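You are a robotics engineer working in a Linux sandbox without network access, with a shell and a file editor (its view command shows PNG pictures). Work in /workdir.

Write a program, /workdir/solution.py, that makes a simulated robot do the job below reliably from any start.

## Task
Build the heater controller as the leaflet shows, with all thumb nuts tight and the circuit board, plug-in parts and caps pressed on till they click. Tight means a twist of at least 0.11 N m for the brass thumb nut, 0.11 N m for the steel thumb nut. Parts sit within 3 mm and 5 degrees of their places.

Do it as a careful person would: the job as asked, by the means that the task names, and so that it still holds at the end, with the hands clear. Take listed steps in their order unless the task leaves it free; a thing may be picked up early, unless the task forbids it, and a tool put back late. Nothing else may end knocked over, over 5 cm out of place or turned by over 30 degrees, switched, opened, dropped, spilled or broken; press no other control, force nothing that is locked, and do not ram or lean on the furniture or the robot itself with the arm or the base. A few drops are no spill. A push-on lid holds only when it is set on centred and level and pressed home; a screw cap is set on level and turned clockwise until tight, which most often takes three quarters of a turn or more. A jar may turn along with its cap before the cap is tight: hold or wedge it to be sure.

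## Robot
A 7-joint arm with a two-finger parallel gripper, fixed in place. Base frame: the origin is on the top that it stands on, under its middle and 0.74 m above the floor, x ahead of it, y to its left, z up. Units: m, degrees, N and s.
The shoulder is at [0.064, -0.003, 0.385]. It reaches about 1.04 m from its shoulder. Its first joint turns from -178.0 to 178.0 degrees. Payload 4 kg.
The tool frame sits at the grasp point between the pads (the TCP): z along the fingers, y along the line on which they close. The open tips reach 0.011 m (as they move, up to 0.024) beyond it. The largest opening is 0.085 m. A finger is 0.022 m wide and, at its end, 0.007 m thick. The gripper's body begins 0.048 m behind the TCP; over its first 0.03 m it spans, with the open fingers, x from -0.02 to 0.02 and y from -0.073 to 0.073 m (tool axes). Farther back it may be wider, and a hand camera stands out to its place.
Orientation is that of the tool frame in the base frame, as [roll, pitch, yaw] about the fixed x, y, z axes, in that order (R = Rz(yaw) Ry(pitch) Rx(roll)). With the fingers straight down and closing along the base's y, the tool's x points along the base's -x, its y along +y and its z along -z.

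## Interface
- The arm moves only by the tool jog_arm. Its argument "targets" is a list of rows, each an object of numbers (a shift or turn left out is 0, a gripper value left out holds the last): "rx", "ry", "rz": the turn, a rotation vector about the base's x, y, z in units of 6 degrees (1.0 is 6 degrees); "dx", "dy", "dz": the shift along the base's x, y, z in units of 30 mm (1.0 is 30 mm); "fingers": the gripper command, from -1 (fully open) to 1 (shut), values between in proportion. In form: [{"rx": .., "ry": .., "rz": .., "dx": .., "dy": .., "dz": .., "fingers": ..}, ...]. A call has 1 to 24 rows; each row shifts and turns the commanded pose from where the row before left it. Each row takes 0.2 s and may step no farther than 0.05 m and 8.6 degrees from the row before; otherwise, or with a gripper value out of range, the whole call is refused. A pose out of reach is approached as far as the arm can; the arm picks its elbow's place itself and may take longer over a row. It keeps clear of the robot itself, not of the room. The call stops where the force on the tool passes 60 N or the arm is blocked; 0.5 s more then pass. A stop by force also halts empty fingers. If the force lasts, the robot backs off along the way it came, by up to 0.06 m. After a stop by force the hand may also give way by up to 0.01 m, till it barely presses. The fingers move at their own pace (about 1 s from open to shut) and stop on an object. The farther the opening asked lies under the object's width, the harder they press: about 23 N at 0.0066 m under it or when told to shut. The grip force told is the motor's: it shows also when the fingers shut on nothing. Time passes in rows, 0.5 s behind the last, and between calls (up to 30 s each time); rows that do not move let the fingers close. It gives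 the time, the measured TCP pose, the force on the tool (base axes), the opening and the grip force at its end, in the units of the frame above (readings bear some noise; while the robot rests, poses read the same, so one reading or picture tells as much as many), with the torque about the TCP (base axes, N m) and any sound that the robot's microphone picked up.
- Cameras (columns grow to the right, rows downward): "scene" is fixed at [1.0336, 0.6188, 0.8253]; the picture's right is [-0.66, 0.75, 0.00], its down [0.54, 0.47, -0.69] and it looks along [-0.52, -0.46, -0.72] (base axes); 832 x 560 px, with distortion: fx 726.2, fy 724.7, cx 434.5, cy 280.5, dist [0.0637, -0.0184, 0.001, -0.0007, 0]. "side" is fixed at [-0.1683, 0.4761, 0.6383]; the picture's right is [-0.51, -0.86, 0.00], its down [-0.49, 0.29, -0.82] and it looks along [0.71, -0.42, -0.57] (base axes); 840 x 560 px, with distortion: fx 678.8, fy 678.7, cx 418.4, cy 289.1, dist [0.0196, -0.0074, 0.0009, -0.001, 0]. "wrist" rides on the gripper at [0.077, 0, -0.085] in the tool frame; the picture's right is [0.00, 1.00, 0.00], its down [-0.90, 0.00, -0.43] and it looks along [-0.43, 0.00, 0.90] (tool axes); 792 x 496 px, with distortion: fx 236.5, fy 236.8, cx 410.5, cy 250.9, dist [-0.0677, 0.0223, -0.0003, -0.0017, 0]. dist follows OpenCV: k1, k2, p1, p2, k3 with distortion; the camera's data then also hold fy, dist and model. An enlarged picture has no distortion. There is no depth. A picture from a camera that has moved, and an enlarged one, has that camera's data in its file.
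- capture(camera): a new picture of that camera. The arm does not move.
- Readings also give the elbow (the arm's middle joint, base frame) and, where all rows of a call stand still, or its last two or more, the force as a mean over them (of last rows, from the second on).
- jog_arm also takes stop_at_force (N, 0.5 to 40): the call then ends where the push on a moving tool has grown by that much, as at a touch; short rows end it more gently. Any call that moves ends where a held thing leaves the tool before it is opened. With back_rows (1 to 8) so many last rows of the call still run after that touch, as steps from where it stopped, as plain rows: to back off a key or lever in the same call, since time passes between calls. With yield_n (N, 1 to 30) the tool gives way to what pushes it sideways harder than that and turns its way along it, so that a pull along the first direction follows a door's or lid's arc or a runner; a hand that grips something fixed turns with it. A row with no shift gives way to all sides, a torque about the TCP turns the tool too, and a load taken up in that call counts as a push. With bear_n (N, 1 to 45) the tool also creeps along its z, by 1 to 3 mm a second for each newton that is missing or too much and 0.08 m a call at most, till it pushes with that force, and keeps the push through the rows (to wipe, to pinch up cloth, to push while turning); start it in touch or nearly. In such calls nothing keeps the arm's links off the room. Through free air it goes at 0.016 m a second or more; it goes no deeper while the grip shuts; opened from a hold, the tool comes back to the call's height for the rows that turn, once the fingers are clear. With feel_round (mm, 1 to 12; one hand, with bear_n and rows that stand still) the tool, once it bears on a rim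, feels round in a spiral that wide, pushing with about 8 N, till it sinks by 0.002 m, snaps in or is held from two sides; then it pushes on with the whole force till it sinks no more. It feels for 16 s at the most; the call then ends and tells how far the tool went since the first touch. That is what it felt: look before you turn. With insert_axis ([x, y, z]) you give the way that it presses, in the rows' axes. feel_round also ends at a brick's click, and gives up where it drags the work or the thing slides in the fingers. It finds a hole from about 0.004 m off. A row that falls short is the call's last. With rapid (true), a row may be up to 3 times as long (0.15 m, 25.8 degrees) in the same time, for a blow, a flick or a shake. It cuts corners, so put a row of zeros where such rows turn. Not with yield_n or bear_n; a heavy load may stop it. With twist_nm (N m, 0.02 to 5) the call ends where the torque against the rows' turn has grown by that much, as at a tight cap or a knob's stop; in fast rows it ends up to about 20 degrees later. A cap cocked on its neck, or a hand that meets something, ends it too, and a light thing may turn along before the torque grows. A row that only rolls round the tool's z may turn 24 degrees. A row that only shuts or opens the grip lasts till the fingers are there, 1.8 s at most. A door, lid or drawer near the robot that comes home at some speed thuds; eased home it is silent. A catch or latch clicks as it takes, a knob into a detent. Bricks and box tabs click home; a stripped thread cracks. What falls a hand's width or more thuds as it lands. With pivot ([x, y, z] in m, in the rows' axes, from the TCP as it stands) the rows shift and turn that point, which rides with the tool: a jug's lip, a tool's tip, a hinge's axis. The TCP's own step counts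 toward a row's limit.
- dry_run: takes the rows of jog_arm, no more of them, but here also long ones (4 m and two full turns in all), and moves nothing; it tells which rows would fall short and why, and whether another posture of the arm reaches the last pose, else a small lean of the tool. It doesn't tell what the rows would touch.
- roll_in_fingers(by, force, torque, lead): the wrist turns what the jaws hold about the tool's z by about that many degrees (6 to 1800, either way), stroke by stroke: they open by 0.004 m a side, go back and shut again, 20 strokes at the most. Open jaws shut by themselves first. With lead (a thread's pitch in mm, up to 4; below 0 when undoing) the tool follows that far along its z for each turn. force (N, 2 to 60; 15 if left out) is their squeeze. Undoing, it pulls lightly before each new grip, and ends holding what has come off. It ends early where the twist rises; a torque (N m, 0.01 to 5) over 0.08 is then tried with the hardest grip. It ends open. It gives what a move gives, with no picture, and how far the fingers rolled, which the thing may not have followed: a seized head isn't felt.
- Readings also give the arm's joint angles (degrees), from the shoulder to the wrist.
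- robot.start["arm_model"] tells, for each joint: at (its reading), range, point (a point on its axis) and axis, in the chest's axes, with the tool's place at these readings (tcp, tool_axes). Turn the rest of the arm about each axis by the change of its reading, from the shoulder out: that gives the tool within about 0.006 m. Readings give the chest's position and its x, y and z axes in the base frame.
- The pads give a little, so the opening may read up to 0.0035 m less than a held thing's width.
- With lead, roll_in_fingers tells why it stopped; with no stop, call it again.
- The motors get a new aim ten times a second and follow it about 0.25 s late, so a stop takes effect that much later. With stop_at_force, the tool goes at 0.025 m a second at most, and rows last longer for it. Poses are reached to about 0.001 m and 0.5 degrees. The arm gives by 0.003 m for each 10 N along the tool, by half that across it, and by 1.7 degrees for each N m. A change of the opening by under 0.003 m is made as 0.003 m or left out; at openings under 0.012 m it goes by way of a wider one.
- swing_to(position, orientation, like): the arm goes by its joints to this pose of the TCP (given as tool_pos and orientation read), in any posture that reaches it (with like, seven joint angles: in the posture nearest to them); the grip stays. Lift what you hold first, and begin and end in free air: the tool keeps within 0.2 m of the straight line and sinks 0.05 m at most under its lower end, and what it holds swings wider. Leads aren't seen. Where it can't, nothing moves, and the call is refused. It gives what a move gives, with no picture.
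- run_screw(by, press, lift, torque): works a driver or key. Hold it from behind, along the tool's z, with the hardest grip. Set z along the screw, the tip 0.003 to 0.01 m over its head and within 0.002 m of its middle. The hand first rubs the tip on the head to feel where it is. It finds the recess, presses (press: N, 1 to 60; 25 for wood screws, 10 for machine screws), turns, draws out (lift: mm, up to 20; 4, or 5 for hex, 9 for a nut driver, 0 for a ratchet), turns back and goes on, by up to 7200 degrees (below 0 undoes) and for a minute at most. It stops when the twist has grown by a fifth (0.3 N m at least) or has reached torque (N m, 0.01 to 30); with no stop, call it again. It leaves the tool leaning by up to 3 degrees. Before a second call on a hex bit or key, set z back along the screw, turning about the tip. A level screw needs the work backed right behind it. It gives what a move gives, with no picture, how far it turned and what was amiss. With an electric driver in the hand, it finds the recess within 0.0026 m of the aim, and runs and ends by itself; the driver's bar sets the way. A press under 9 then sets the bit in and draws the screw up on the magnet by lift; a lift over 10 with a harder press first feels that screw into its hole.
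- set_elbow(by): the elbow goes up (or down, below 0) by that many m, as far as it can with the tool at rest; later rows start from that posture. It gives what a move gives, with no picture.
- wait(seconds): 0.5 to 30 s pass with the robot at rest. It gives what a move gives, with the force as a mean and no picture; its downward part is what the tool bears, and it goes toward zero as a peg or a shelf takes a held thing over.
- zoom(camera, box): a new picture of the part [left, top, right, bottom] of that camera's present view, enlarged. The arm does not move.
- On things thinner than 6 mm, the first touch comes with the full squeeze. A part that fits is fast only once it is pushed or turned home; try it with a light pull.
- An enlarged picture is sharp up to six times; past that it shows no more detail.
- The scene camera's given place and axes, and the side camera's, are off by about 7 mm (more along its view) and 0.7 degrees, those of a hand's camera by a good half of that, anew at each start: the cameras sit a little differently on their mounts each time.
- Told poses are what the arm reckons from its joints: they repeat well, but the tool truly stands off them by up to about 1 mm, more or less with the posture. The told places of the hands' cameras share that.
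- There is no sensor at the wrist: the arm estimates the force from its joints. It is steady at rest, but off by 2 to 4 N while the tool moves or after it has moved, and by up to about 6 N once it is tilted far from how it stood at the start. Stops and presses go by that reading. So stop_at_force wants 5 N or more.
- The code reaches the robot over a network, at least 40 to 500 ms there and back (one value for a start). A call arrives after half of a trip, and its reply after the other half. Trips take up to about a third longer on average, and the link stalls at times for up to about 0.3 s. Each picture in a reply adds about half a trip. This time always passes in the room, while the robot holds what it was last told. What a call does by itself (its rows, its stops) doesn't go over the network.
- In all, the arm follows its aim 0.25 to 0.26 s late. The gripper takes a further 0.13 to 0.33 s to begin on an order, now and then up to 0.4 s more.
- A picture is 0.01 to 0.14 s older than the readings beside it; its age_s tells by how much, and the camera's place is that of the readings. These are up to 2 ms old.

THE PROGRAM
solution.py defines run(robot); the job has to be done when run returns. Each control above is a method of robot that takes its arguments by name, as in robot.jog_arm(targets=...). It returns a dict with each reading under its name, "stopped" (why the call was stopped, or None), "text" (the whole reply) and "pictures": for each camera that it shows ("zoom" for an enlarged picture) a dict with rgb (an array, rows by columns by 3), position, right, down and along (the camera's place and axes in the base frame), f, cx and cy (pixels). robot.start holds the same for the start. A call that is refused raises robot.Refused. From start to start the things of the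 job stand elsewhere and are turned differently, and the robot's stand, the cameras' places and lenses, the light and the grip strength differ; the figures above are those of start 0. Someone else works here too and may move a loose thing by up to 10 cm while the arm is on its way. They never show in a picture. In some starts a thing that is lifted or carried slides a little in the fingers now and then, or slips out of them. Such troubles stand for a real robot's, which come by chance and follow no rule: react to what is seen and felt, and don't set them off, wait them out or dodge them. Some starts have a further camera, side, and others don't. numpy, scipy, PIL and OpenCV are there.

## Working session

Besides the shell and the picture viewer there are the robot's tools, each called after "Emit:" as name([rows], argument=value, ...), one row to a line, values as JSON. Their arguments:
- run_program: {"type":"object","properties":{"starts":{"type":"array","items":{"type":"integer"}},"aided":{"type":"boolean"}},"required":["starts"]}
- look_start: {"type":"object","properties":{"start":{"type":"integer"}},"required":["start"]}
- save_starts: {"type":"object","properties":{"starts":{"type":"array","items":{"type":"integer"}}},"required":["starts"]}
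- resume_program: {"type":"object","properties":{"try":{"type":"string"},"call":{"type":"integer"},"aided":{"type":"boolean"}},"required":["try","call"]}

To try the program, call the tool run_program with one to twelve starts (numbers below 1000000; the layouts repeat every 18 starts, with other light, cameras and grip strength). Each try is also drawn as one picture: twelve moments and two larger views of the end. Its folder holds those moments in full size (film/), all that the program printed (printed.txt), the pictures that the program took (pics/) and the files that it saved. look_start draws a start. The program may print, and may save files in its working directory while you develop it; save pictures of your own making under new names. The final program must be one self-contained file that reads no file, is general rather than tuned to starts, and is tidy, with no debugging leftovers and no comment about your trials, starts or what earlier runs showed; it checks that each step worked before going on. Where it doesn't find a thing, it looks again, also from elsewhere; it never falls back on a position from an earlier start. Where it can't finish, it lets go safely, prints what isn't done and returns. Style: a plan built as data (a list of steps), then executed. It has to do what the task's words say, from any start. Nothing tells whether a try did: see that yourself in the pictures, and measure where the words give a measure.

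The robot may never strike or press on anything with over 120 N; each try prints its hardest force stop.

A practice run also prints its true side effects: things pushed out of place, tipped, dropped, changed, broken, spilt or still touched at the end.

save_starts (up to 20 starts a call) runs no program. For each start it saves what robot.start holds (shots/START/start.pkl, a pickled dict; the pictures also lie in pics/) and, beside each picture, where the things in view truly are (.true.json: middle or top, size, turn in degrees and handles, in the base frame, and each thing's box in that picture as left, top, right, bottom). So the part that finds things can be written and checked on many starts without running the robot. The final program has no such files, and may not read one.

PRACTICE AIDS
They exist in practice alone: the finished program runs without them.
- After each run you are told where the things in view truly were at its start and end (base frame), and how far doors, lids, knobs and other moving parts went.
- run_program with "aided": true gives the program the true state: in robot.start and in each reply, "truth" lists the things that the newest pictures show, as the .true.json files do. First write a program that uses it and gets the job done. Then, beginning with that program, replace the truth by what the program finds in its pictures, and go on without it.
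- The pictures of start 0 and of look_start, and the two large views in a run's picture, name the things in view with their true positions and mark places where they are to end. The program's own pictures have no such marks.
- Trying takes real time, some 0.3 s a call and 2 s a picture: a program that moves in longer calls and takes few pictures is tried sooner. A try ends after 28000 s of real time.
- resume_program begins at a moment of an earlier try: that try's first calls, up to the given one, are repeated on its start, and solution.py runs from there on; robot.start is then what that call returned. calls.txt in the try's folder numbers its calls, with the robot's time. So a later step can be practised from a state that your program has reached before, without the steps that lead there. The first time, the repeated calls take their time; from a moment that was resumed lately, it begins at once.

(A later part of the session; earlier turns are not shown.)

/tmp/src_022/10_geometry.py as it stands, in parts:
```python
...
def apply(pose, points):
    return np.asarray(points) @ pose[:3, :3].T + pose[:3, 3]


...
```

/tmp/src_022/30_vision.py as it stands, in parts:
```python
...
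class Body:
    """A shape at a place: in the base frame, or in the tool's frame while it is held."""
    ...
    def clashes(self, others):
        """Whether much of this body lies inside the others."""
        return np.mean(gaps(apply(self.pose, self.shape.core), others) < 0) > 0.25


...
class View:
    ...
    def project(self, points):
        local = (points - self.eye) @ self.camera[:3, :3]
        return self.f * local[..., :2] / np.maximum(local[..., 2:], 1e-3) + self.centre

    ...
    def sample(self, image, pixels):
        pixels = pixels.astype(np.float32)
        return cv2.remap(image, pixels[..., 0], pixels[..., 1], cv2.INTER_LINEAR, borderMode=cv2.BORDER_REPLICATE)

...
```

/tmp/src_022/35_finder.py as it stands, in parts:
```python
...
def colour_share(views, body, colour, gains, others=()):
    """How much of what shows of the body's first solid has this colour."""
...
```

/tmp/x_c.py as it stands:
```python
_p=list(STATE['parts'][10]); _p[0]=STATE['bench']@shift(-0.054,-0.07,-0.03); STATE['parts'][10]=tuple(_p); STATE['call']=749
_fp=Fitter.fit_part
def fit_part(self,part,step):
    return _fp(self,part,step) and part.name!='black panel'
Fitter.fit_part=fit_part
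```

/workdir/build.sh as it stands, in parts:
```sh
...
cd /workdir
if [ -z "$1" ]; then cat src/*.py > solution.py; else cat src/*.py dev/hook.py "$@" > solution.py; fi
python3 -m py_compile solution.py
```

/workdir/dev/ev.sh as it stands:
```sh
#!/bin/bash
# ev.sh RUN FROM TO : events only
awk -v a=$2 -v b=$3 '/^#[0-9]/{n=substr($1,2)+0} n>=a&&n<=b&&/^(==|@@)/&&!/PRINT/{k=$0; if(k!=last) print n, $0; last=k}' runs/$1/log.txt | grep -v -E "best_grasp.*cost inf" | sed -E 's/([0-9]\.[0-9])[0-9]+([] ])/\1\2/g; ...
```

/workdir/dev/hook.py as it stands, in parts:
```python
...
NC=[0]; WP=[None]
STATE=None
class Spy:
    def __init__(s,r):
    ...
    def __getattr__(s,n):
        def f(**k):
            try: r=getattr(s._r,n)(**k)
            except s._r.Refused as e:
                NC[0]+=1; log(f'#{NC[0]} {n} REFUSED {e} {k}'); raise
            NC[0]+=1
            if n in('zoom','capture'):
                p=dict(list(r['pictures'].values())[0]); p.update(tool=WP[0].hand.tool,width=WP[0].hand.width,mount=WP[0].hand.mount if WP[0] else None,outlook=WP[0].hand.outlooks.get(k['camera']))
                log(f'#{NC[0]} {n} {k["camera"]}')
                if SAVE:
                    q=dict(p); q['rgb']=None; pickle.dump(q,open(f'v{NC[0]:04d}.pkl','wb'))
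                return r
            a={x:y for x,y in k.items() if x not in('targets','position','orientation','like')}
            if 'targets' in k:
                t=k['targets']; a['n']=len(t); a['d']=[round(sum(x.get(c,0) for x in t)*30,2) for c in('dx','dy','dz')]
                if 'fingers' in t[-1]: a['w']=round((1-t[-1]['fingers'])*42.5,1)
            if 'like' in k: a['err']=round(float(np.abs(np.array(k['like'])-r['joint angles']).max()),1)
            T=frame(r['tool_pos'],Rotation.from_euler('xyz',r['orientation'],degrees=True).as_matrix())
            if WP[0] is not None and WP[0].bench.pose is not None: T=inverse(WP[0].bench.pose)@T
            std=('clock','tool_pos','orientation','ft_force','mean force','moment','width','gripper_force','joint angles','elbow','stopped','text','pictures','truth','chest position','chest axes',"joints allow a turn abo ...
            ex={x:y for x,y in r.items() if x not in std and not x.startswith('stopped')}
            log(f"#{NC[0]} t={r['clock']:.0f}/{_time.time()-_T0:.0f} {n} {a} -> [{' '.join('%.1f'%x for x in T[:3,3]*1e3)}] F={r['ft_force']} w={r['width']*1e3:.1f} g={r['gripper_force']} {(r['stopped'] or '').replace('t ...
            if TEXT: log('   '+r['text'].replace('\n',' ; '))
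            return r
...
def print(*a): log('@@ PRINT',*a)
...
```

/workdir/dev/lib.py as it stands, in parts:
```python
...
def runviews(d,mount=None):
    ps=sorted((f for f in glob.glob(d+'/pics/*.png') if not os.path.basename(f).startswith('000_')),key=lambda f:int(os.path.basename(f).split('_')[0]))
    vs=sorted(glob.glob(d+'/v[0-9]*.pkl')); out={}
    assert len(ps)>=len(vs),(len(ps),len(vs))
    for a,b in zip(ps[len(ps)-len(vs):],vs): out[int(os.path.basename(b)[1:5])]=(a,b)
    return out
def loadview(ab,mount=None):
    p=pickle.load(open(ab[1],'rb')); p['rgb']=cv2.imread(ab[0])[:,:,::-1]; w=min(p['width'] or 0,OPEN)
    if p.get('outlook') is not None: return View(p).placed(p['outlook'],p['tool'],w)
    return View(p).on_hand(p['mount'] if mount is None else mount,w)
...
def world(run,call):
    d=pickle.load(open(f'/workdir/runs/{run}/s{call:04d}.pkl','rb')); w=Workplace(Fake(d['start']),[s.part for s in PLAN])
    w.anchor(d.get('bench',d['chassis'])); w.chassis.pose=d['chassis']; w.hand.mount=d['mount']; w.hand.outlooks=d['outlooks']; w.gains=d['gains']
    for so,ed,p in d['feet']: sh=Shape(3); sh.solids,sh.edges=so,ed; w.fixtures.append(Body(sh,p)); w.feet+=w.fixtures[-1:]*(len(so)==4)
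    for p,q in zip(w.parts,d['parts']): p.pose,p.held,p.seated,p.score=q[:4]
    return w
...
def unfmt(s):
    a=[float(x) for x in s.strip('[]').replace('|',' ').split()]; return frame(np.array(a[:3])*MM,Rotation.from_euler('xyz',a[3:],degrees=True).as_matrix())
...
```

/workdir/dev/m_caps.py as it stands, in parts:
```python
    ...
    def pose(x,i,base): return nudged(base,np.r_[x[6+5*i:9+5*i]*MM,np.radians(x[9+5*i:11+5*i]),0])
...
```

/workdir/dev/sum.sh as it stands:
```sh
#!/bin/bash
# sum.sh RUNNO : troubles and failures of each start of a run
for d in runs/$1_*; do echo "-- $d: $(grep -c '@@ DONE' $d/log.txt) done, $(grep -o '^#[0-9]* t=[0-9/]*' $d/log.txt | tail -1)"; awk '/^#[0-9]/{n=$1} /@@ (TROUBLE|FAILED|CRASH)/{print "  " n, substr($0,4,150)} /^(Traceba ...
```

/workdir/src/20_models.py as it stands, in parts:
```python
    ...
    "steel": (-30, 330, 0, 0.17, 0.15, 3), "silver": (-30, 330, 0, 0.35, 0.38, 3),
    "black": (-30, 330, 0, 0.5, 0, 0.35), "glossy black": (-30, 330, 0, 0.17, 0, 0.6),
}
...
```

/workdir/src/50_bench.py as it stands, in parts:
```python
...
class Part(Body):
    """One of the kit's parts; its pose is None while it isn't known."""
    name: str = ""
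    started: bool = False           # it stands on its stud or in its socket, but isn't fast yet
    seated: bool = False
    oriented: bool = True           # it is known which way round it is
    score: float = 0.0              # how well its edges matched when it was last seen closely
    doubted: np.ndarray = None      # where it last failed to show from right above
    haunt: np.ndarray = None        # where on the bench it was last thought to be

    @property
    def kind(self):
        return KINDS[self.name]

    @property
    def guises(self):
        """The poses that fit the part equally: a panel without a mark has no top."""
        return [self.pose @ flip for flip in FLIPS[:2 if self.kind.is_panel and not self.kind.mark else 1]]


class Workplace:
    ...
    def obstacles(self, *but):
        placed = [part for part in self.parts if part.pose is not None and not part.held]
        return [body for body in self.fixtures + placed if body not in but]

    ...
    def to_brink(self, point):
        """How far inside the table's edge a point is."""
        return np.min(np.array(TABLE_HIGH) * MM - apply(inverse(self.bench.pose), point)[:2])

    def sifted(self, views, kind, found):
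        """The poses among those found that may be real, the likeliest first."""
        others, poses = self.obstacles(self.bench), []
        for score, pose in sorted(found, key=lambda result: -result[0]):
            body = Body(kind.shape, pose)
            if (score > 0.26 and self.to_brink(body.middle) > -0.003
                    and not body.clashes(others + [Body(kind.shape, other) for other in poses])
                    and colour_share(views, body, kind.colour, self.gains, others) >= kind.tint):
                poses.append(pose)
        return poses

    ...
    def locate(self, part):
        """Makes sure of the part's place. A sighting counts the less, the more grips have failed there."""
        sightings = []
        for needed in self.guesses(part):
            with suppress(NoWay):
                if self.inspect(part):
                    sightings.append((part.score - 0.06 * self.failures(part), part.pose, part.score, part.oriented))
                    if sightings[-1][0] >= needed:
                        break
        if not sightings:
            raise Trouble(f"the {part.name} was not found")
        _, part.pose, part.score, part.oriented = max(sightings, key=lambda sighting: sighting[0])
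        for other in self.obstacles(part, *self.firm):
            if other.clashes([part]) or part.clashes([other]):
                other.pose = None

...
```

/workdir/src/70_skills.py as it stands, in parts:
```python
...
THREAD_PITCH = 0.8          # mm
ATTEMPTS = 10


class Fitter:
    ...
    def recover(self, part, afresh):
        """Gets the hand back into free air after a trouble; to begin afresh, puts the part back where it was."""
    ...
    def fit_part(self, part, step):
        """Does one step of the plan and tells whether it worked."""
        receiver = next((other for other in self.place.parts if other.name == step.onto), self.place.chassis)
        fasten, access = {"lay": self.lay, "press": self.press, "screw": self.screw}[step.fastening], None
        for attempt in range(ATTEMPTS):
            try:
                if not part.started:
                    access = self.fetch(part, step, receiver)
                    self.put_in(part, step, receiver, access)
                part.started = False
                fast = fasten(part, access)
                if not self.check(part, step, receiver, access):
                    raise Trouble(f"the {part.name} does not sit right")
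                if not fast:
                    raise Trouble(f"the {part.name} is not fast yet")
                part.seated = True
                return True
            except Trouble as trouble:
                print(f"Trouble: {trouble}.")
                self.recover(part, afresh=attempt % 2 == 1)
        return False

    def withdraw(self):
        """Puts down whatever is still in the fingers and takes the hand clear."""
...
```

```bash
cd /workdir; dev/sum.sh 024 | cut -c1-200; dev/ev.sh 024_start15 0 2000 170 | head -50; echo; grep -E "@@ (DONE|FAILED|DROP)|== check" runs/023_start15/log.txt | cut -c1-150 | head -40
```

```text
-- runs/024_start15: 0 done, #1709 t=4599/6870
  #929 TROUBLE black panel the black panel was not found
  #1006 TROUBLE black panel the black panel was not found
  #1090 TROUBLE black panel the black panel was not found
  #1173 TROUBLE black panel the black panel was not found
  #1261 TROUBLE black panel the black panel was not found
  #1370 TROUBLE black panel the black panel was not found
  #1458 TROUBLE black panel the black panel was not found
  #1541 TROUBLE black panel the black panel was not found
  #1618 TROUBLE black panel the black panel was not found
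  #1707 TROUBLE black panel the black panel was not found
  #1708 FAILED black panel None 6260s
754 inspect 6s False 0.0 [-50.5 -66.5 -27.6 | -5.6 -0.0 0.0] lean 6 or True
763 sifted  0s 
763 sifted  0s [-55.7 -70.9 -0.8 | 89.6 -1.1 -0.0] [-51.3 -119.4 7.4 | 95.2 -10.4 178.4] [-49.5 -69.1 9.9 | 88.8 12.8 -0.5]
771 inspect 12s True 0.8 [-55.6 -69.6 -1.3 | 90.6 -2.2 -0.3] lean 91 or False
781 on_end 11s 126 126 126 126 126 126 126 126 128 128 128 128 129 129 129 129
781 way_out 0s [-55.8 -94.4 23.1 | -180.0 0.0 6.3] pull [ 4.  4. -0.]
788 drag 10s 
799 inspect 8s True 0.8 [-52.4 -67.5 -1.6 | 88.6 -1.7 -0.4] lean 89 or False
809 on_end 12s 126 126 126 126 126 126 126 126 128 128 128 128 129 129 129 129
809 way_out 0s None
809 drag 0s 
809 best_grasp relay 1s cost 7.1 tilt 0 w 42.8 open 54.8 gcost 3.7 [0.0 -2.0 25.8 | 180.0 0.0 -90.0]
818 take relay 10s 
827 make_room 27s True [1.2 16.3 0.1 | 0.0 0.0 1.3]
838 inspect 10s False 0.9 [-52.5 -67.3 -1.7 | 89.0 -1.9 -0.5] lean 89 or False
847 sifted  0s 
865 sifted  0s [-51.2 -67.7 -4.9 | 77.5 0.5 -0.7] [-49.1 -116.4 10.5 | 98.6 -7.9 179.2]
875 inspect 14s False 0.9 [-52.6 -67.3 -1.8 | 89.0 -1.8 -0.4] lean 89 or False
884 inspect 8s False 0.9 [-52.7 -116.8 -0.4 | 91.1 1.8 179.5] lean 91 or False
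884 sifted  0s 
923 sifted  0s [3.0 81.4 66.5 | 144.1 2.7 0.5]
929 inspect 13s False 0.0 [-1.4 79.2 57.3 | 143.8 -5.9 3.6] lean 143 or False
929 sifted  0s 
929 @@ TROUBLE the black panel was not found
939 sifted  0s 
957 sifted  0s [-51.4 -67.4 -2.8 | 81.3 0.5 -0.6]
967 inspect 14s False 0.9 [-52.4 -67.3 -1.8 | 88.8 -1.8 -0.4] lean 89 or False
967 sifted  0s 
1006 @@ TROUBLE the black panel was not found
1017 sifted  0s 
1035 sifted  0s [-51.3 -67.6 -4.4 | 79.7 0.7 -0.7]
1045 inspect 13s False 0.8 [-52.3 -67.4 -1.6 | 88.9 -1.8 -0.4] lean 89 or False
1045 sifted  0s 
1084 sifted  0s [3.2 81.2 65.6 | 144.3 2.0 0.6]
1090 inspect 11s False 0.0 [3.8 78.5 54.8 | 143.7 -5.5 3.4] lean 143 or False
1090 sifted  0s 
1090 @@ TROUBLE the black panel was not found
1100 sifted  0s 
1118 sifted  0s [-51.9 -67.5 -3.6 | 81.5 0.5 -0.6]
1128 inspect 14s False 0.9 [-52.4 -67.5 -1.6 | 88.8 -1.8 -0.4] lean 89 or False
1128 sifted  0s 
1167 sifted  0s [2.8 83.2 72.0 | 144.8 -0.8 1.5]
1173 inspect 17s False 0.2 [1.3 86.7 73.7 | 144.0 -0.8 1.7] lean 144 or False
1173 sifted  0s 
1173 @@ TROUBLE the black panel was not found
1183 sifted  0s 
1201 sifted  0s [-51.3 -67.7 -3.1 | 81.6 0.5 -0.7]
1211 inspect 17s False 0.8 [-52.6 -67.3 -1.6 | 88.9 -1.8 -0.4] lean 89 or False
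1211 sifted  0s 
1250 sifted  0s [11.7 77.2 51.8 | 120.8 1.6 0.8] [1.7 81.4 65.8 | 144.1 2.3 0.6]

@@ DROP heat sink [316.91 158.87 68.14 | 0.10 0.01 49.06]
== check heat sink 7s True 0.91 [50.37 0.02 0.45 | 0.20 0.08 -0.21]
@@ DONE heat sink [50.38 0.05 0.44 | 0.20 0.08 -0.20] 68s
== check relay 6s True 0.91 [50.20 0.15 12.33 | -0.17 -0.63 179.76]
@@ DONE relay [50.23 0.14 12.32 | -0.17 -0.63 179.75] 47s
== check brass nut 7s True 0.90 [49.98 24.06 32.02 | 0.14 0.21 119.99]
@@ DONE brass nut [50.13 24.02 32.01 | 0.14 0.21 119.97] 206s
@@ DROP brass nut [-275.94 150.97 92.41 | -2.82 -3.91 -25.75]
== check brass nut 5s True 0.91 [49.94 -24.10 32.20 | -0.16 0.18 -59.96]
@@ DONE brass nut [50.14 -24.11 32.19 | -0.16 0.17 -59.97] 311s
== check circuit board 6s True 0.86 [-29.95 -20.05 8.41 | 0.24 0.18 0.03]
@@ DONE circuit board [-29.69 -20.03 8.40 | 0.24 0.18 0.02] 37s
== check red plug 8s True 0.95 [1.62 -20.04 12.32 | -0.52 -0.27 -179.74]
@@ DONE red plug [1.89 -20.02 12.31 | -0.52 -0.27 -179.74] 96s
== check blue plug 8s True 0.86 [-19.58 -20.03 11.99 | 0.05 2.94 0.15]
@@ DONE blue plug [-19.29 -20.01 11.98 | 0.06 2.93 0.15] 129s
== check yellow plug 6s True 0.94 [-40.42 -20.00 12.37 | -0.41 0.14 179.88]
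@@ DONE yellow plug [-40.12 -19.97 12.35 | -0.41 0.14 179.87] 116s
== check purple plug 6s True 0.92 [-61.40 -20.05 12.58 | 0.12 1.12 0.21]
@@ DONE purple plug [-61.09 -20.01 12.56 | 0.13 1.11 0.20] 83s
== check silver panel 6s True 0.83 [-0.37 60.73 0.25 | 0.48 0.38 -0.06]
@@ DONE silver panel [-0.04 60.76 0.23 | 0.48 0.38 -0.05] 57s
@@ DROP black panel [-53.87 -70.07 86.01 | 1.60 0.40 0.49]
@@ FAILED black panel [-48.52 -64.17 -1.28 | 90.93 -2.06 0.00] 2878s
```

View /workdir/runs/024_start15/film.png

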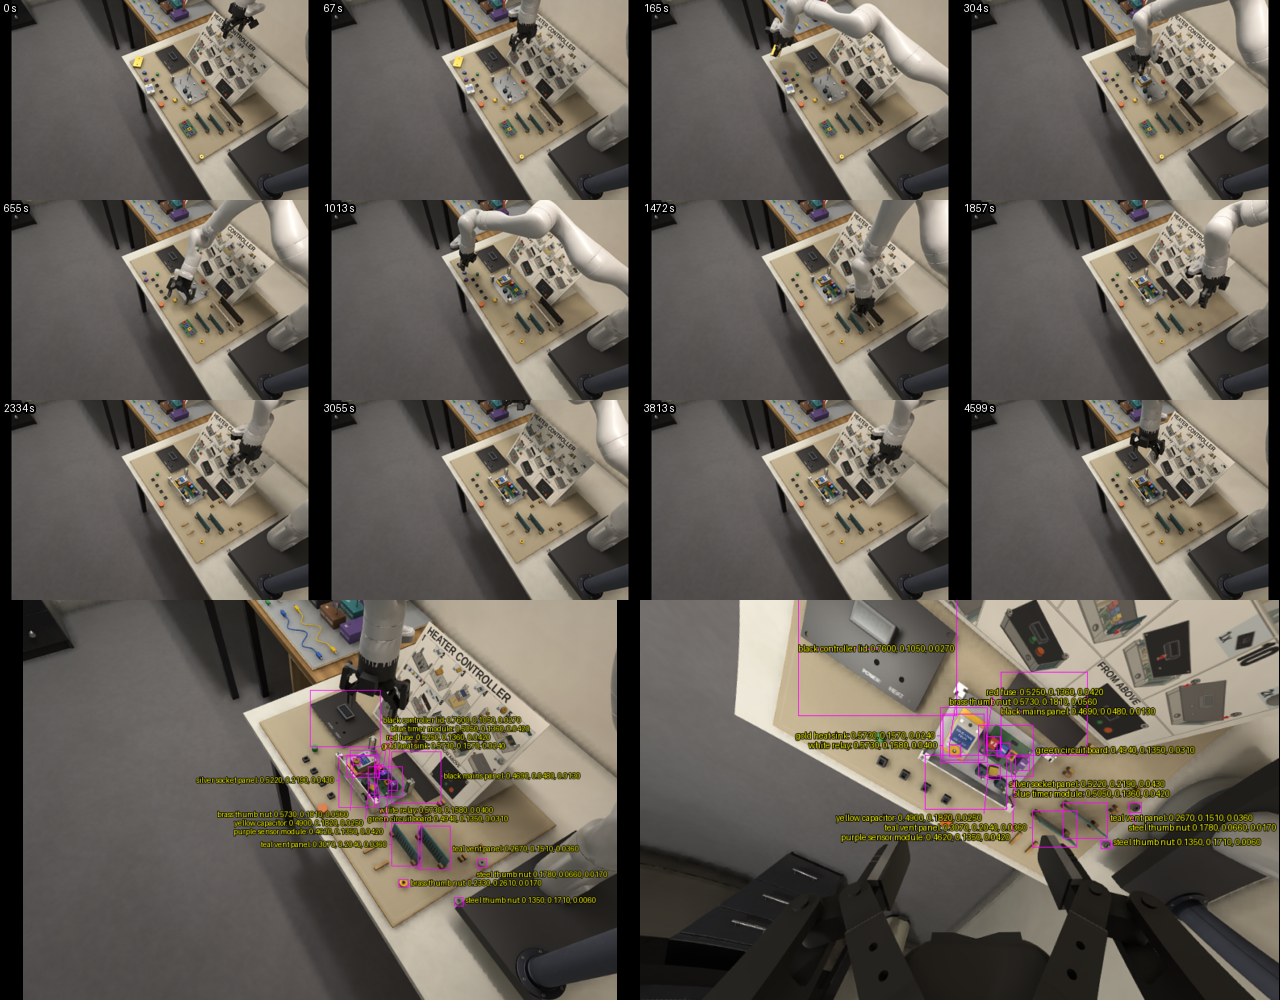

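```bash
cd /workdir; export OMP_NUM_THREADS=1 OPENBLAS_NUM_THREADS=1; grep -n "def colour_share" -B22 -A16 src/30_vision.py src/35_finder.py | cut -d- -f3- | head -70; dev/lg.sh runs/024_start15 808 839 170 | grep -v "best_grasp.*inf" | cut -c1-170 | head -40; grep -n "zoom wrist" runs/023_start15/log.txt | awk -F'#' '{print $2}' | awk '$1>722 && $1<732' | head
```

```text
        kept.append(rotation)
    return kept


@cache
def tumbled(kind):
    """The ways in which a part that has fallen may be turned."""
    if kind.is_small:
        anyhow = [frame(rotation=each) for each in Rotation.random(2500, 0).as_matrix()]
        return distinct(anyhow, kind.symmetry, 20 if kind.symmetry else 14)
    rolls = (0, 25, 50, 70, 90, 110, 130, 155) if kind.is_panel else (-26, -13, 0, 13, 26)
    yaws = np.arange(0, 180 if kind.is_panel or kind.symmetry == 2 else 360, 5)
    return [turn("z", yaw) @ turn("y", pitch) @ turn("x", roll)
            for yaw, pitch, roll in itertools.product(yaws, (-24, -11, 0, 11, 24), rolls)]


def standing_at(kind, rotation, spot, level, eye):
    """The part's pose in this rotation on that level, with its middle in line with the eye and the spot."""
    height = level + kind.shape.middle @ rotation[2, :3] - kind.shape.lowest(rotation[2, :3])
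    return shift(*eye + (spot - eye) * (eye[2] - height) / (eye[2] - spot[2])) @ rotation @ shift(*-kind.shape.middle)


src/35_finder.py:112:def colour_share(views, body, colour, gains, others=()):
    """How much of what shows of the body's first solid has this colour."""
    coloured, shown = 0.0, 1e-6
    for view in views:
        points = apply(body.placed(view), body.shape.core)
        pixels = view.project(points)
        clear = view.inside(pixels) & view.unhidden(points, [(other, 0) for other in (*others, view.hand)])
        area = cv2.contourArea(cv2.convexHull(np.float32(pixels)))
        coloured += area * np.sum(clear & in_colour(view.sample(view.rgb, pixels[None]) * gains, colour)[0])
        shown += area * clear.sum()
    return coloured / shown


def best_fit(views, kind, poses, reach, others, tries):
    """Shifts each pose by up to reach onto the edges and fits the likeliest ones: (score, pose)."""
    slack = max(reach / 6, 0.1 * kind.shape.radius if kind.is_small else 0.003)
    results = [(0.0, poses[0])]
#808 swing_to {err: 1.3} -> [-233.7 -15.4 86.4] F=[-0.7, 0.3, -0.8] w=85.3
   fit[measure_feet] body 0.89 moved [0.16 0.12 0.04 | 0.01 -0.06 0.05] at [-234.75 -98.05 -6.15 | 0.01 -0.08 0.11]
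== on_end black panel 12s 126 126 126 126 126 126 126 126 128 128 128 128 129 129 129 129
== way_out black panel 0s None
== drag black panel 0s
== best_grasp relay 1s cost 7.1 tilt 0 w 42.8 open 54.8 gcost 3.7 [0.00 -2.00 25.82 | 180.00 0.00 -90.00]
#810 {1, w: 54.8} -> [-233.7 -15.4 86.4] F=[-0.7, 0.2, -0.8] w=55.1
#811 swing_to {err: 0.3} -> [-199.0 24.9 143.2] F=[-2.3, -0.1, -0.6] w=55.1
#812 swing_to {err: 1.8} -> [-67.9 53.5 153.2] F=[-3.1, 1.5, 0.1] w=55.1
#813 swing_to {err: 1.4} -> [97.5 13.9 199.6] F=[-0.7, 1.8, -1.2] w=55.1
#814 swing_to {err: 2.1} -> [51.3 1.6 82.8] F=[-0.9, 2.2, -1.0] w=55.1
   fit[take] body 0.92 moved [-0.40 -0.16 0.26 | -0.47 -0.28 0.22] at [50.13 0.01 12.56 | 0.29 -0.35 179.98]
#816 {3, [-0.89, 0.31, -22.75]} -> [50.9 2.4 60.6] F=[-0.9, 1.4, 0.7] w=55.1
#817 {saf: 12, 5, [-0.13, -0.11, -22.0]} -> [50.7 2.0 37.8] F=[-2.7, 0.9, 1.0] w=55.1
#818 {1, w: 0.0} -> [50.5 2.0 38.3] F=[-2.8, 0.9, 1.2] w=42.8
== take relay 10s
#819 {saf: 35, 6, [0.01, 22.0, 0.0]} -> [51.1 19.5 38.0] F=[-1.1, -5.9, -2.1] w=42.8
#820 {1, [0.0, 0.0, -1.35]} -> [51.1 19.5 38.0] F=[-2.1, -6.7, -0.3] w=42.8
#821 {1, w: 54.8} -> [51.1 19.5 38.1] F=[-1.2, 0.2, -2.9] w=55.1
#822 {4, [0.26, 0.23, 45.0]} -> [50.7 24.4 81.7] F=[-0.6, 2.1, -0.8] w=55.1
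   fit[follow_chassis] body 0.18 moved [0.09 -0.41 0.00 | 0.00 -0.00 0.36] at [0.41 21.61 -0.03 | 0.01 -0.00 0.36]
#825 capture wrist
   fit[follow_chassis] body 0.67 moved [0.87 0.27 0.16 | -0.01 0.02 -0.20] at [1.20 16.30 0.13 | 0.00 0.02 1.30]
== make_room black panel 27s True [1.20 16.30 0.13 | 0.00 0.02 1.30]
#828 {1, w: 85.0} -> [50.8 24.4 81.3] F=[-0.2, 2.2, -0.9] w=85.3
#829 {2, [0.0, 0.0, 20.0]} -> [51.4 24.5 101.3] F=[-1.2, 0.1, -0.4] w=85.3
#830 swing_to {err: 0.5} -> [-23.0 -91.2 116.1] F=[-1.9, 3.5, -0.5] w=85.3
#832 swing_to {err: 0.5} -> [-65.5 -119.0 136.3] F=[-0.8, 1.2, -1.2] w=85.3
#833 {2, [0.0, 0.0, -20.0]} -> [-65.9 -119.3 116.6] F=[-1.5, 0.2, 2.0] w=85.3
#835 {1, w: 85.0} -> [-65.8 -119.3 116.8] F=[-1.5, 0.2, 1.9] w=85.3
#836 {2, [0.0, 0.0, 20.0]} -> [-65.9 -119.0 136.2] F=[-0.9, 2.9, -1.2] w=85.3
#837 swing_to {err: 0.6} -> [-22.6 -90.9 115.7] F=[-1.2, 1.2, -1.1] w=85.3
== inspect black panel 10s False 0.92 [-52.56 -67.30 -1.71 | 89.06 -1.94 -0.51] lean 89 or False
#839 {1, w: 85.0} -> [-22.6 -90.9 115.8] F=[-1.2, 1.3, -1.2] w=85.3
726 zoom wrist
729 zoom wrist
```

```bash
cd /workdir; export OMP_NUM_THREADS=1 OPENBLAS_NUM_THREADS=1; python3 - <<'E'
exec(open('/workdir/dev/lib.py').read())
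w=world('023_start15',731); B=w.bench.pose
V=runviews('runs/024_start15'); part=w.parts[10]; part.pose=B@unfmt('[-52.56 -67.30 -1.71 | 89.06 -1.94 -0.51]')
ims=[]
for c in (766,768,791,793,831,834,838):
    if c not in V: continue
    v=loadview(V[c]); pts=apply(part.pose,part.shape.core); px=v.project(pts); col=v.sample(v.rgb,px[None])[0]*w.gains
    print(c,round(colour_share([v],part,'black',w.gains,w.obstacles(part)),2),round(colour_share([v],part,'glossy black',w.gains,w.obstacles(part)),2),np.round(np.median(col,0),2))
    ims.append(cv2.resize(v.rgb[:,:,::-1],(396,248)))
print(sorted(k for k in V if 760<k<840))
O=runviews('runs/023_start15'); ims=ims[-2:]+[cv2.resize(loadview(O[c]).rgb[:,:,::-1],(396,248)) for c in (726,729)]
cv2.imwrite('/tmp/o.png',np.vstack([np.hstack(ims[:2]),np.hstack(ims[2:])]))
E
grep -n "def in_colour" -A12 src/*.py | cut -d- -f3-
```

```text
766 0.48 1.0 [0.35 0.33 0.33]
768 0.97 0.99 [0.29 0.27 0.27]
831 0.48 1.0 [0.36 0.33 0.33]
834 0.08 1.0 [0.4  0.38 0.38]
838 0.44 1.0 [0.36 0.34 0.33]
[761, 763, 766, 768, 771, 774, 776, 779, 781, 792, 795, 799, 802, 804, 807, 809, 815, 823, 824, 825, 826, 827, 831, 834, 838]
src/35_finder.py:5:def in_colour(rgb, name):
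    colour = COLOURS[name]
    hue, saturation, value = np.moveaxis(cv2.cvtColor(np.float32(rgb), cv2.COLOR_RGB2HSV), -1, 0)
    hue = (hue + 30) % 360 - 30
    return np.all([(low <= each) & (each <= high) for each, low, high in
                   zip((hue, saturation, value), colour[::2], colour[1::2])], axis=0)


def white_balance(views, chassis):
    """The gains that give the mat its usual colour."""
    points = apply(chassis, lattice(np.arange(-340, 350, 10), np.arange(75, 190, 10), [MAT_TOP]) * MM)
    pixels = [view.project(points) for view in views]
    colours = [view.sample(view.rgb, each[None])[0][view.inside(each)] for view, each in zip(views, pixels)]
```

View /tmp/o.png

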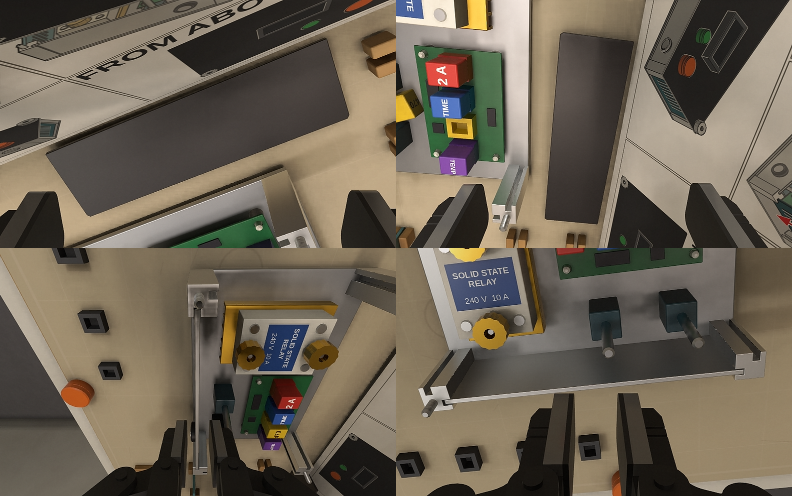

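```bash
cd /workdir; grep -n "colour" src/35_finder.py src/50_bench.py src/30_vision.py | cut -c1-170; sed -n '/^def find_fallen/,$p' src/35_finder.py
```

```text
src/35_finder.py:5:def in_colour(rgb, name):
src/35_finder.py:6:    colour = COLOURS[name]
src/35_finder.py:10:                   zip((hue, saturation, value), colour[::2], colour[1::2])], axis=0)
src/35_finder.py:14:    """The gains that give the mat its usual colour."""
src/35_finder.py:17:    colours = [view.sample(view.rgb, each[None])[0][view.inside(each)] for view, each in zip(views, pixels)]
src/35_finder.py:18:    return MAT_COLOUR / np.median(np.vstack(colours), axis=0)
src/35_finder.py:58:            mask = in_colour(image, kind.colour)
src/35_finder.py:59:            if kind.colour == "gold":
src/35_finder.py:60:                mask &= in_colour(image, "brass") | (image.max(2) > 1.2)
src/35_finder.py:62:            if kind.colour == "steel":
src/35_finder.py:112:def colour_share(views, body, colour, gains, others=()):
src/35_finder.py:113:    """How much of what shows of the body's first solid has this colour."""
src/35_finder.py:114:    coloured, shown = 0.0, 1e-6
src/35_finder.py:120:        coloured += area * np.sum(clear & in_colour(view.sample(view.rgb, pixels[None]) * gains, colour)[0])
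src/35_finder.py:122:    return coloured / shown
src/50_bench.py:289:                    and colour_share(views, body, kind.colour, self.gains, others) >= kind.tint):
src/50_bench.py:391:        return (part.score >= SURE_ENOUGH and colour_share(views, part, kind.colour, self.gains, others) >= kind.tint
def find_fallen(views, kind, spot, reach, others):
    """Scans the first view for a panel that lies anyhow within reach of the spot: (score, pose), the best first."""
    eye, border, found, results = views[0].eye, border_shape(kind.shape), [], []
    for height in (0.005, 0.03, 0.055):
        poses = [standing_at(kind, rotation, spot, spot[2] + height, eye) for rotation in tumbled(kind)]
        for _, pose in search(views[:1], border, poses, grid(reach, 0.004), 0.005)[:150]:
            along = np.linspace(-0.018, 0.018, 13)[:, None, None] * unit(eye - apply(pose, border.middle))
            found += search(views, border, [pose], (along + grid(0.004, 0.002)).reshape(-1, 3), 0.003)
    for _, pose in sorted(found, key=lambda result: -result[0])[:30]:
        body = Body(kind.shape, pose)
        refine(views, body, spread(3, 3, 8, 8), [], 0.006)
        if all(np.linalg.norm(body.middle - apply(other, border.middle)) > 0.003 for _, other in results):
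            settle(views, body, others)
            score, count = match(views, Body(border.joined(kind.shape), body.pose), others)
            results.append((score * min(1.0, 2.5 * count / len(views) / len(kind.shape.edges)), body.pose))
    return sorted(results, key=lambda result: -result[0])


def settle(views, body, others):
    """Fits a panel, which may lean either way and whose close pairs of edges are easily mistaken for each other."""
    corners, across = body.corners, body.pose[:3, 1]
    foot = frame(corners[np.argsort(corners[:, 2])[:4]].mean(0))
    foot = foot @ turn("z", np.degrees(np.arctan2(-across[0], across[1])))
    leaning = [foot @ turn("x", angle) @ inverse(foot) @ body.pose for angle in np.arange(-6, 6.1, 0.5)]
    shifts = lattice(np.arange(-3, 3.1, 0.5), np.arange(-3, 3.1, 0.5), np.arange(-2, 2.1, 1)) * MM
    body.pose = search(views, body.shape, leaning, shifts, 0.0005, others)[0][1]
    return refine(views, body, spread(1, 0.6, 1, 1), others, 0.001)


def find_mark(views, kind, pose, others):
    """Which way round a panel in this pose is, by its mark: (score, pose)."""
    (shape, place), screens = kind.mark, [Body(kind.shape, pose), *others]
    scores = [refine(views, Body(shape, pose @ flip @ place), spread(1, 1, 1, 1), screens, 0.002) for flip in FLIPS]
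    return max(scores), pose @ FLIPS[int(np.argmax(scores))]
```

```bash
cd /workdir; python3 - <<'E'
def sub(f,a,b):
    s=open(f).read(); assert s.count(a)==1,(f,a,s.count(a)); open(f,'w').write(s.replace(a,b))
M='src/20_models.py'; B='src/50_bench.py'; G='src/60_grasps.py'; K='src/70_skills.py'
sub(B,'''    def sifted(self, views, kind, found):
''','''    def has_colour(self, views, kind, pose, others):
        """Whether a part in this pose shows its kind's colour. A black face that is turned up mirrors the light."""
        colour = "glossy black" if kind.colour == "black" and abs(pose[2, 1]) > 0.5 else kind.colour
        return colour_share(views, Body(kind.shape, pose), colour, self.gains, others) >= kind.tint

    def sifted(self, views, kind, found):
''')
sub(B,'''            if (score > 0.26 and self.to_brink(body.middle) > -0.003
                    and not body.clashes(others + [Body(kind.shape, other) for other in poses])
                    and colour_share(views, body, kind.colour, self.gains, others) >= kind.tint):
''','''            if (score > 0.26 and self.to_brink(body.middle) > -0.003 and self.has_colour(views, kind, pose, others)
                    and not body.clashes(others + [Body(kind.shape, other) for other in poses])):
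''')
sub(B,'and colour_share(views, part, kind.colour, self.gains, others) >= kind.tint\n','and self.has_colour(views, kind, part.pose, others)\n')
sub(B,'''    haunt: np.ndarray = None        # where on the bench it was last thought to be
''','''    haunt: np.ndarray = None        # where on the bench it was last thought to be
    searches: int = 0               # how often the whole bench has been searched for it in vain
''')
sub(B,'''        if not sightings:
''','''        if not sightings:
            part.searches += 1
''')
sub(K,'ATTEMPTS = 10\n','ATTEMPTS, SEARCHES = 10, 3\n')
sub(K,'''                self.recover(part, afresh=attempt % 2 == 1)
''','''                self.recover(part, afresh=attempt % 2 == 1)
                if part.searches == SEARCHES:
                    break
''')
sub(M,'"glossy black": (-30, 330, 0, 0.17, 0, 0.6)','"glossy black": (-30, 330, 0, 0.25, 0, 0.6)')
sub('dev/hook.py','''        def f(**k):
            try:''','''        def f(**k):
            if _time.time()-_T0>CAP: raise SystemError('dev time cap')
            try:''')
sub('dev/hook.py','STATE=None\n','STATE=None; CAP=4000\n')
E
grep -n '"glossy black"' src/*.py | cut -c1-140; echo "CAP=900" >> /tmp/x_c.py; python3 dev/resume.py runs/023_start15 731 /tmp/x_c.py
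```

```text
src/20_models.py:235:    "black": (-30, 330, 0, 0.5, 0, 0.35), "glossy black": (-30, 330, 0, 0.25, 0, 0.6),
src/20_models.py:244:    "lid": Kind(lid_shape(), "glossy black", 60, 1, pinches((2, -8, 10), 29.2, 22, 14, ALONG),
src/50_bench.py:285:        colour = "glossy black" if kind.colour == "black" and abs(pose[2, 1]) > 0.5 else kind.colour
```

```bash
cd /workdir; sed -i 's/"glossy black": (-30, 330, 0, 0.25, 0, 0.6)/"glossy black": (-30, 330, 0, 0.17, 0, 0.6)/' src/20_models.py; python3 dev/resume.py runs/023_start15 731 /tmp/x_c.py; grep -c "0.17, 0, 0.6" solution.py; cp -r src /tmp/src_025
```

```text
1
```

Emit:
resume_program(try="023_start15", call=746)

```text
start 15: the program ran to its end; ended at 2200 s after 293 calls; force stops 0; side effects: none; picture: runs/025_start15/film.png
truly, at the start (base frame, m): gold heat sink middle [0.839, 0.299, 0.017], turned 49.0 degrees; white relay middle [0.621, 0.335, 0.021], turned 78.0 degrees; silver socket panel middle [0.287, 0.099, 0.036], turned -180.0 degrees; black mains panel middle [0.287, 0.041, 0.036], turned -180.0 degrees; teal vent panel middle [0.307, 0.206, 0.036], turned -180.0 degrees; teal vent panel middle [0.267, 0.153, 0.036], turned -180.0 degrees; black controller lid middle [0.76, 0.105, 0.027], turned -180.0 degrees; brass thumb nut middle [0.428, 0.235, 0.017], turned -21.0 degrees; brass thumb nut middle [0.174, 0.305, 0.017], turned 55.0 degrees; green circuit board middle [0.322, 0.28, 0.024], turned -180.0 degrees; red fuse middle [0.515, 0.044, 0.018], turned 161.0 degrees; blue timer module middle [0.744, 0.304, 0.018], turned -152.0 degrees; yellow capacitor middle [0.492, 0.248, 0.018], turned -91.0 degrees; purple sensor module middle [0.693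, 0.323, 0.018], turned 106.0 degrees; steel thumb nut middle [0.178, 0.066, 0.017], turned -153.0 degrees; steel thumb nut middle [0.135, 0.171, 0.006], turned -130.0 degrees
truly, at the end (base frame, m): gold heat sink middle [0.573, 0.172, 0.024], turned 2.0 degrees; white relay middle [0.573, 0.173, 0.04], turned -179.0 degrees; silver socket panel middle [0.522, 0.234, 0.043], turned -178.0 degrees; black mains panel middle [0.525, 0.109, 0.043], turned -178.0 degrees; teal vent panel middle [0.307, 0.206, 0.036], turned 180.0 degrees; teal vent panel middle [0.267, 0.153, 0.036], turned 180.0 degrees; black controller lid middle [0.76, 0.105, 0.027], turned 180.0 degrees; brass thumb nut middle [0.572, 0.197, 0.056], turned 60.0 degrees; brass thumb nut middle [0.233, 0.261, 0.017], turned -112.0 degrees; green circuit board middle [0.494, 0.151, 0.031], turned -178.0 degrees; red fuse middle [0.525, 0.151, 0.042], turned 2.0 degrees; blue timer module middle [0.504, 0.151, 0.042], turned 3.0 degrees; yellow capacitor middle [0.489, 0.197, 0.025], turned 109.0 degrees; purple sensor module middle [0.462, 0.15, 0.042], turned -179.0 degrees; steel thumb nut middle [0.178, 0.066, 0.017], turned -153.0 degrees; steel thumb nut middle [0.135, 0.171, 0.006], turned -130.0 degrees
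seated 11 troubles 1
```

```bash
cd /workdir; dev/ev.sh 025_start15 0 2000 140 | grep -v "sifted  0s $" | head -50
```

```text
754 inspect 5s False 0.0 [-53.2 -67.0 -30.7 | -0.9 -0.8 -0.3] lean 1 or True
763 sifted  0s [-55.7 -120.4 -0.0 | 91.3 0.9 179.9] [-51.1 -119.3 9.1 | 96.4 -11.5 178.2] [-49.2 -69.2 11.3 | 89.1 13.1 -0.4]
771 inspect 13s True 0.6 [-55.8 -119.2 -0.2 | 91.5 1.8 179.7] lean 92 or False
781 on_end 10s 126 126 126 126 126 126 126 126 128 128 128 128 129 129 129 129
781 way_out 0s None
781 drag 0s 
781 best_grasp relay 1s cost 7.1 tilt 0 w 42.8 open 54.8 gcost 3.7 [0.0 -2.0 25.8 | 180.0 0.0 -90.0]
790 take relay 9s 
799 make_room 24s True [1.2 14.6 0.0 | 0.0 0.0 1.1]
808 inspect 8s True 0.8 [-55.6 -119.1 -1.3 | 88.7 2.1 179.6] lean 89 or False
818 on_end 10s 126 126 126 126 126 126 126 126 127 127 127 127 128 128 128 128
818 way_out 0s [-55.4 -94.4 23.8 | -180.0 0.0 6.3] pull [11. 11. -0.]
826 drag 10s 
835 inspect 8s True 0.9 [-45.9 -109.6 -0.7 | 90.9 1.9 179.6] lean 91 or False
845 on_end 10s 126 126 126 126 126 126 126 126 127 127 127 127 128 128 128 128
845 way_out 0s None
845 drag 0s 
845 best_grasp relay 1s cost 7.2 tilt 0 w 42.8 open 54.8 gcost 3.7 [0.0 -2.0 25.8 | 180.0 0.0 -90.0]
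854 take relay 10s 
863 make_room 25s True [0.9 31.5 0.1 | -0.0 0.0 1.6]
872 inspect 9s True 0.8 [-45.8 -109.5 -0.8 | 90.8 1.9 179.6] lean 91 or False
882 on_end 10s 126 126 126 126 126 126 126 126 127 127 127 127 128 128 128 128
882 way_out 0s [-45.6 -84.8 23.4 | -180.0 0.0 7.5] pull [ 3. 10. -0.]
890 drag 11s 
890 @@ TROUBLE there is no way to take the black panel
899 inspect 7s True 0.8 [-43.6 -103.6 -0.9 | 90.9 1.9 -179.8] lean 91 or False
909 on_end 11s 126 126 126 126 126 126 126 126 127 127 127 127 128 128 128 128
909 best_grasp 16s cost 189.9 tilt 90 w 49.5 open 53.5 gcost 4.4 [-78.1 15.3 24.7 | 90.0 0.0 25.0]
918 take 10s 
920 see_held 1s 0.8 [64.6 -25.1 47.6 | -89.4 -25.4 -0.4]
927 see_held 1s 0.8 [64.3 -25.2 48.0 | -89.3 -25.1 -0.4]
931 set_down 11s [-335.4 -43.4 77.2 | 7.7 89.8 7.8]
946 inspect 10s True 0.7 [-285.5 -46.8 77.5 | 93.5 -86.9 -92.0] lean 90 or True
962 on_end 11s 51 52 52 52 54 54 56 57 200 200 200 200 200 200 200 200
962 best_grasp 13s cost 87.9 tilt 105 w 2.9 open 14.8 gcost 5.5 [89.4 0.0 20.5 | -0.0 75.0 180.0]
970 take 8s 
972 see_held 1s 0.7 [43.0 0.0 80.7 | -0.3 74.8 179.8]
976 see_held 1s 0.7 [43.1 -0.0 80.5 | -0.1 74.8 -179.8]
980 set_down 9s [-184.2 -43.1 77.5 | -8.7 -89.8 -171.3]
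987 inspect 6s True 0.8 [-183.7 -43.1 77.2 | 5.5 -89.7 174.6] lean 90 or True
1009 best_grasp 1s cost 55.4 tilt 35 w 2.9 open 14.8 gcost 0.4 [5.6 0.0 47.5 | 180.0 35.0 0.0]
1018 take 7s 
1020 see_held 1s 0.7 [21.7 -0.0 42.3 | 179.6 34.6 0.2]
1026 see_held 2s 0.7 [23.2 0.1 42.2 | 179.5 35.5 -0.0]
1031 see_held 2s 0.7 [23.1 0.3 42.2 | 179.4 35.4 -0.0]
1031 align 10s seat [3.1 -28.6 0.0 | -0.0 0.0 1.8] tool_z_at_seat 47.9
1041 check 6s True 0.8 [-0.3 -60.8 0.6 | -0.4 0.1 0.0]
1041 @@ DONE [2.6 -29.3 0.8 | -0.4 0.1 1.8] 416s
```

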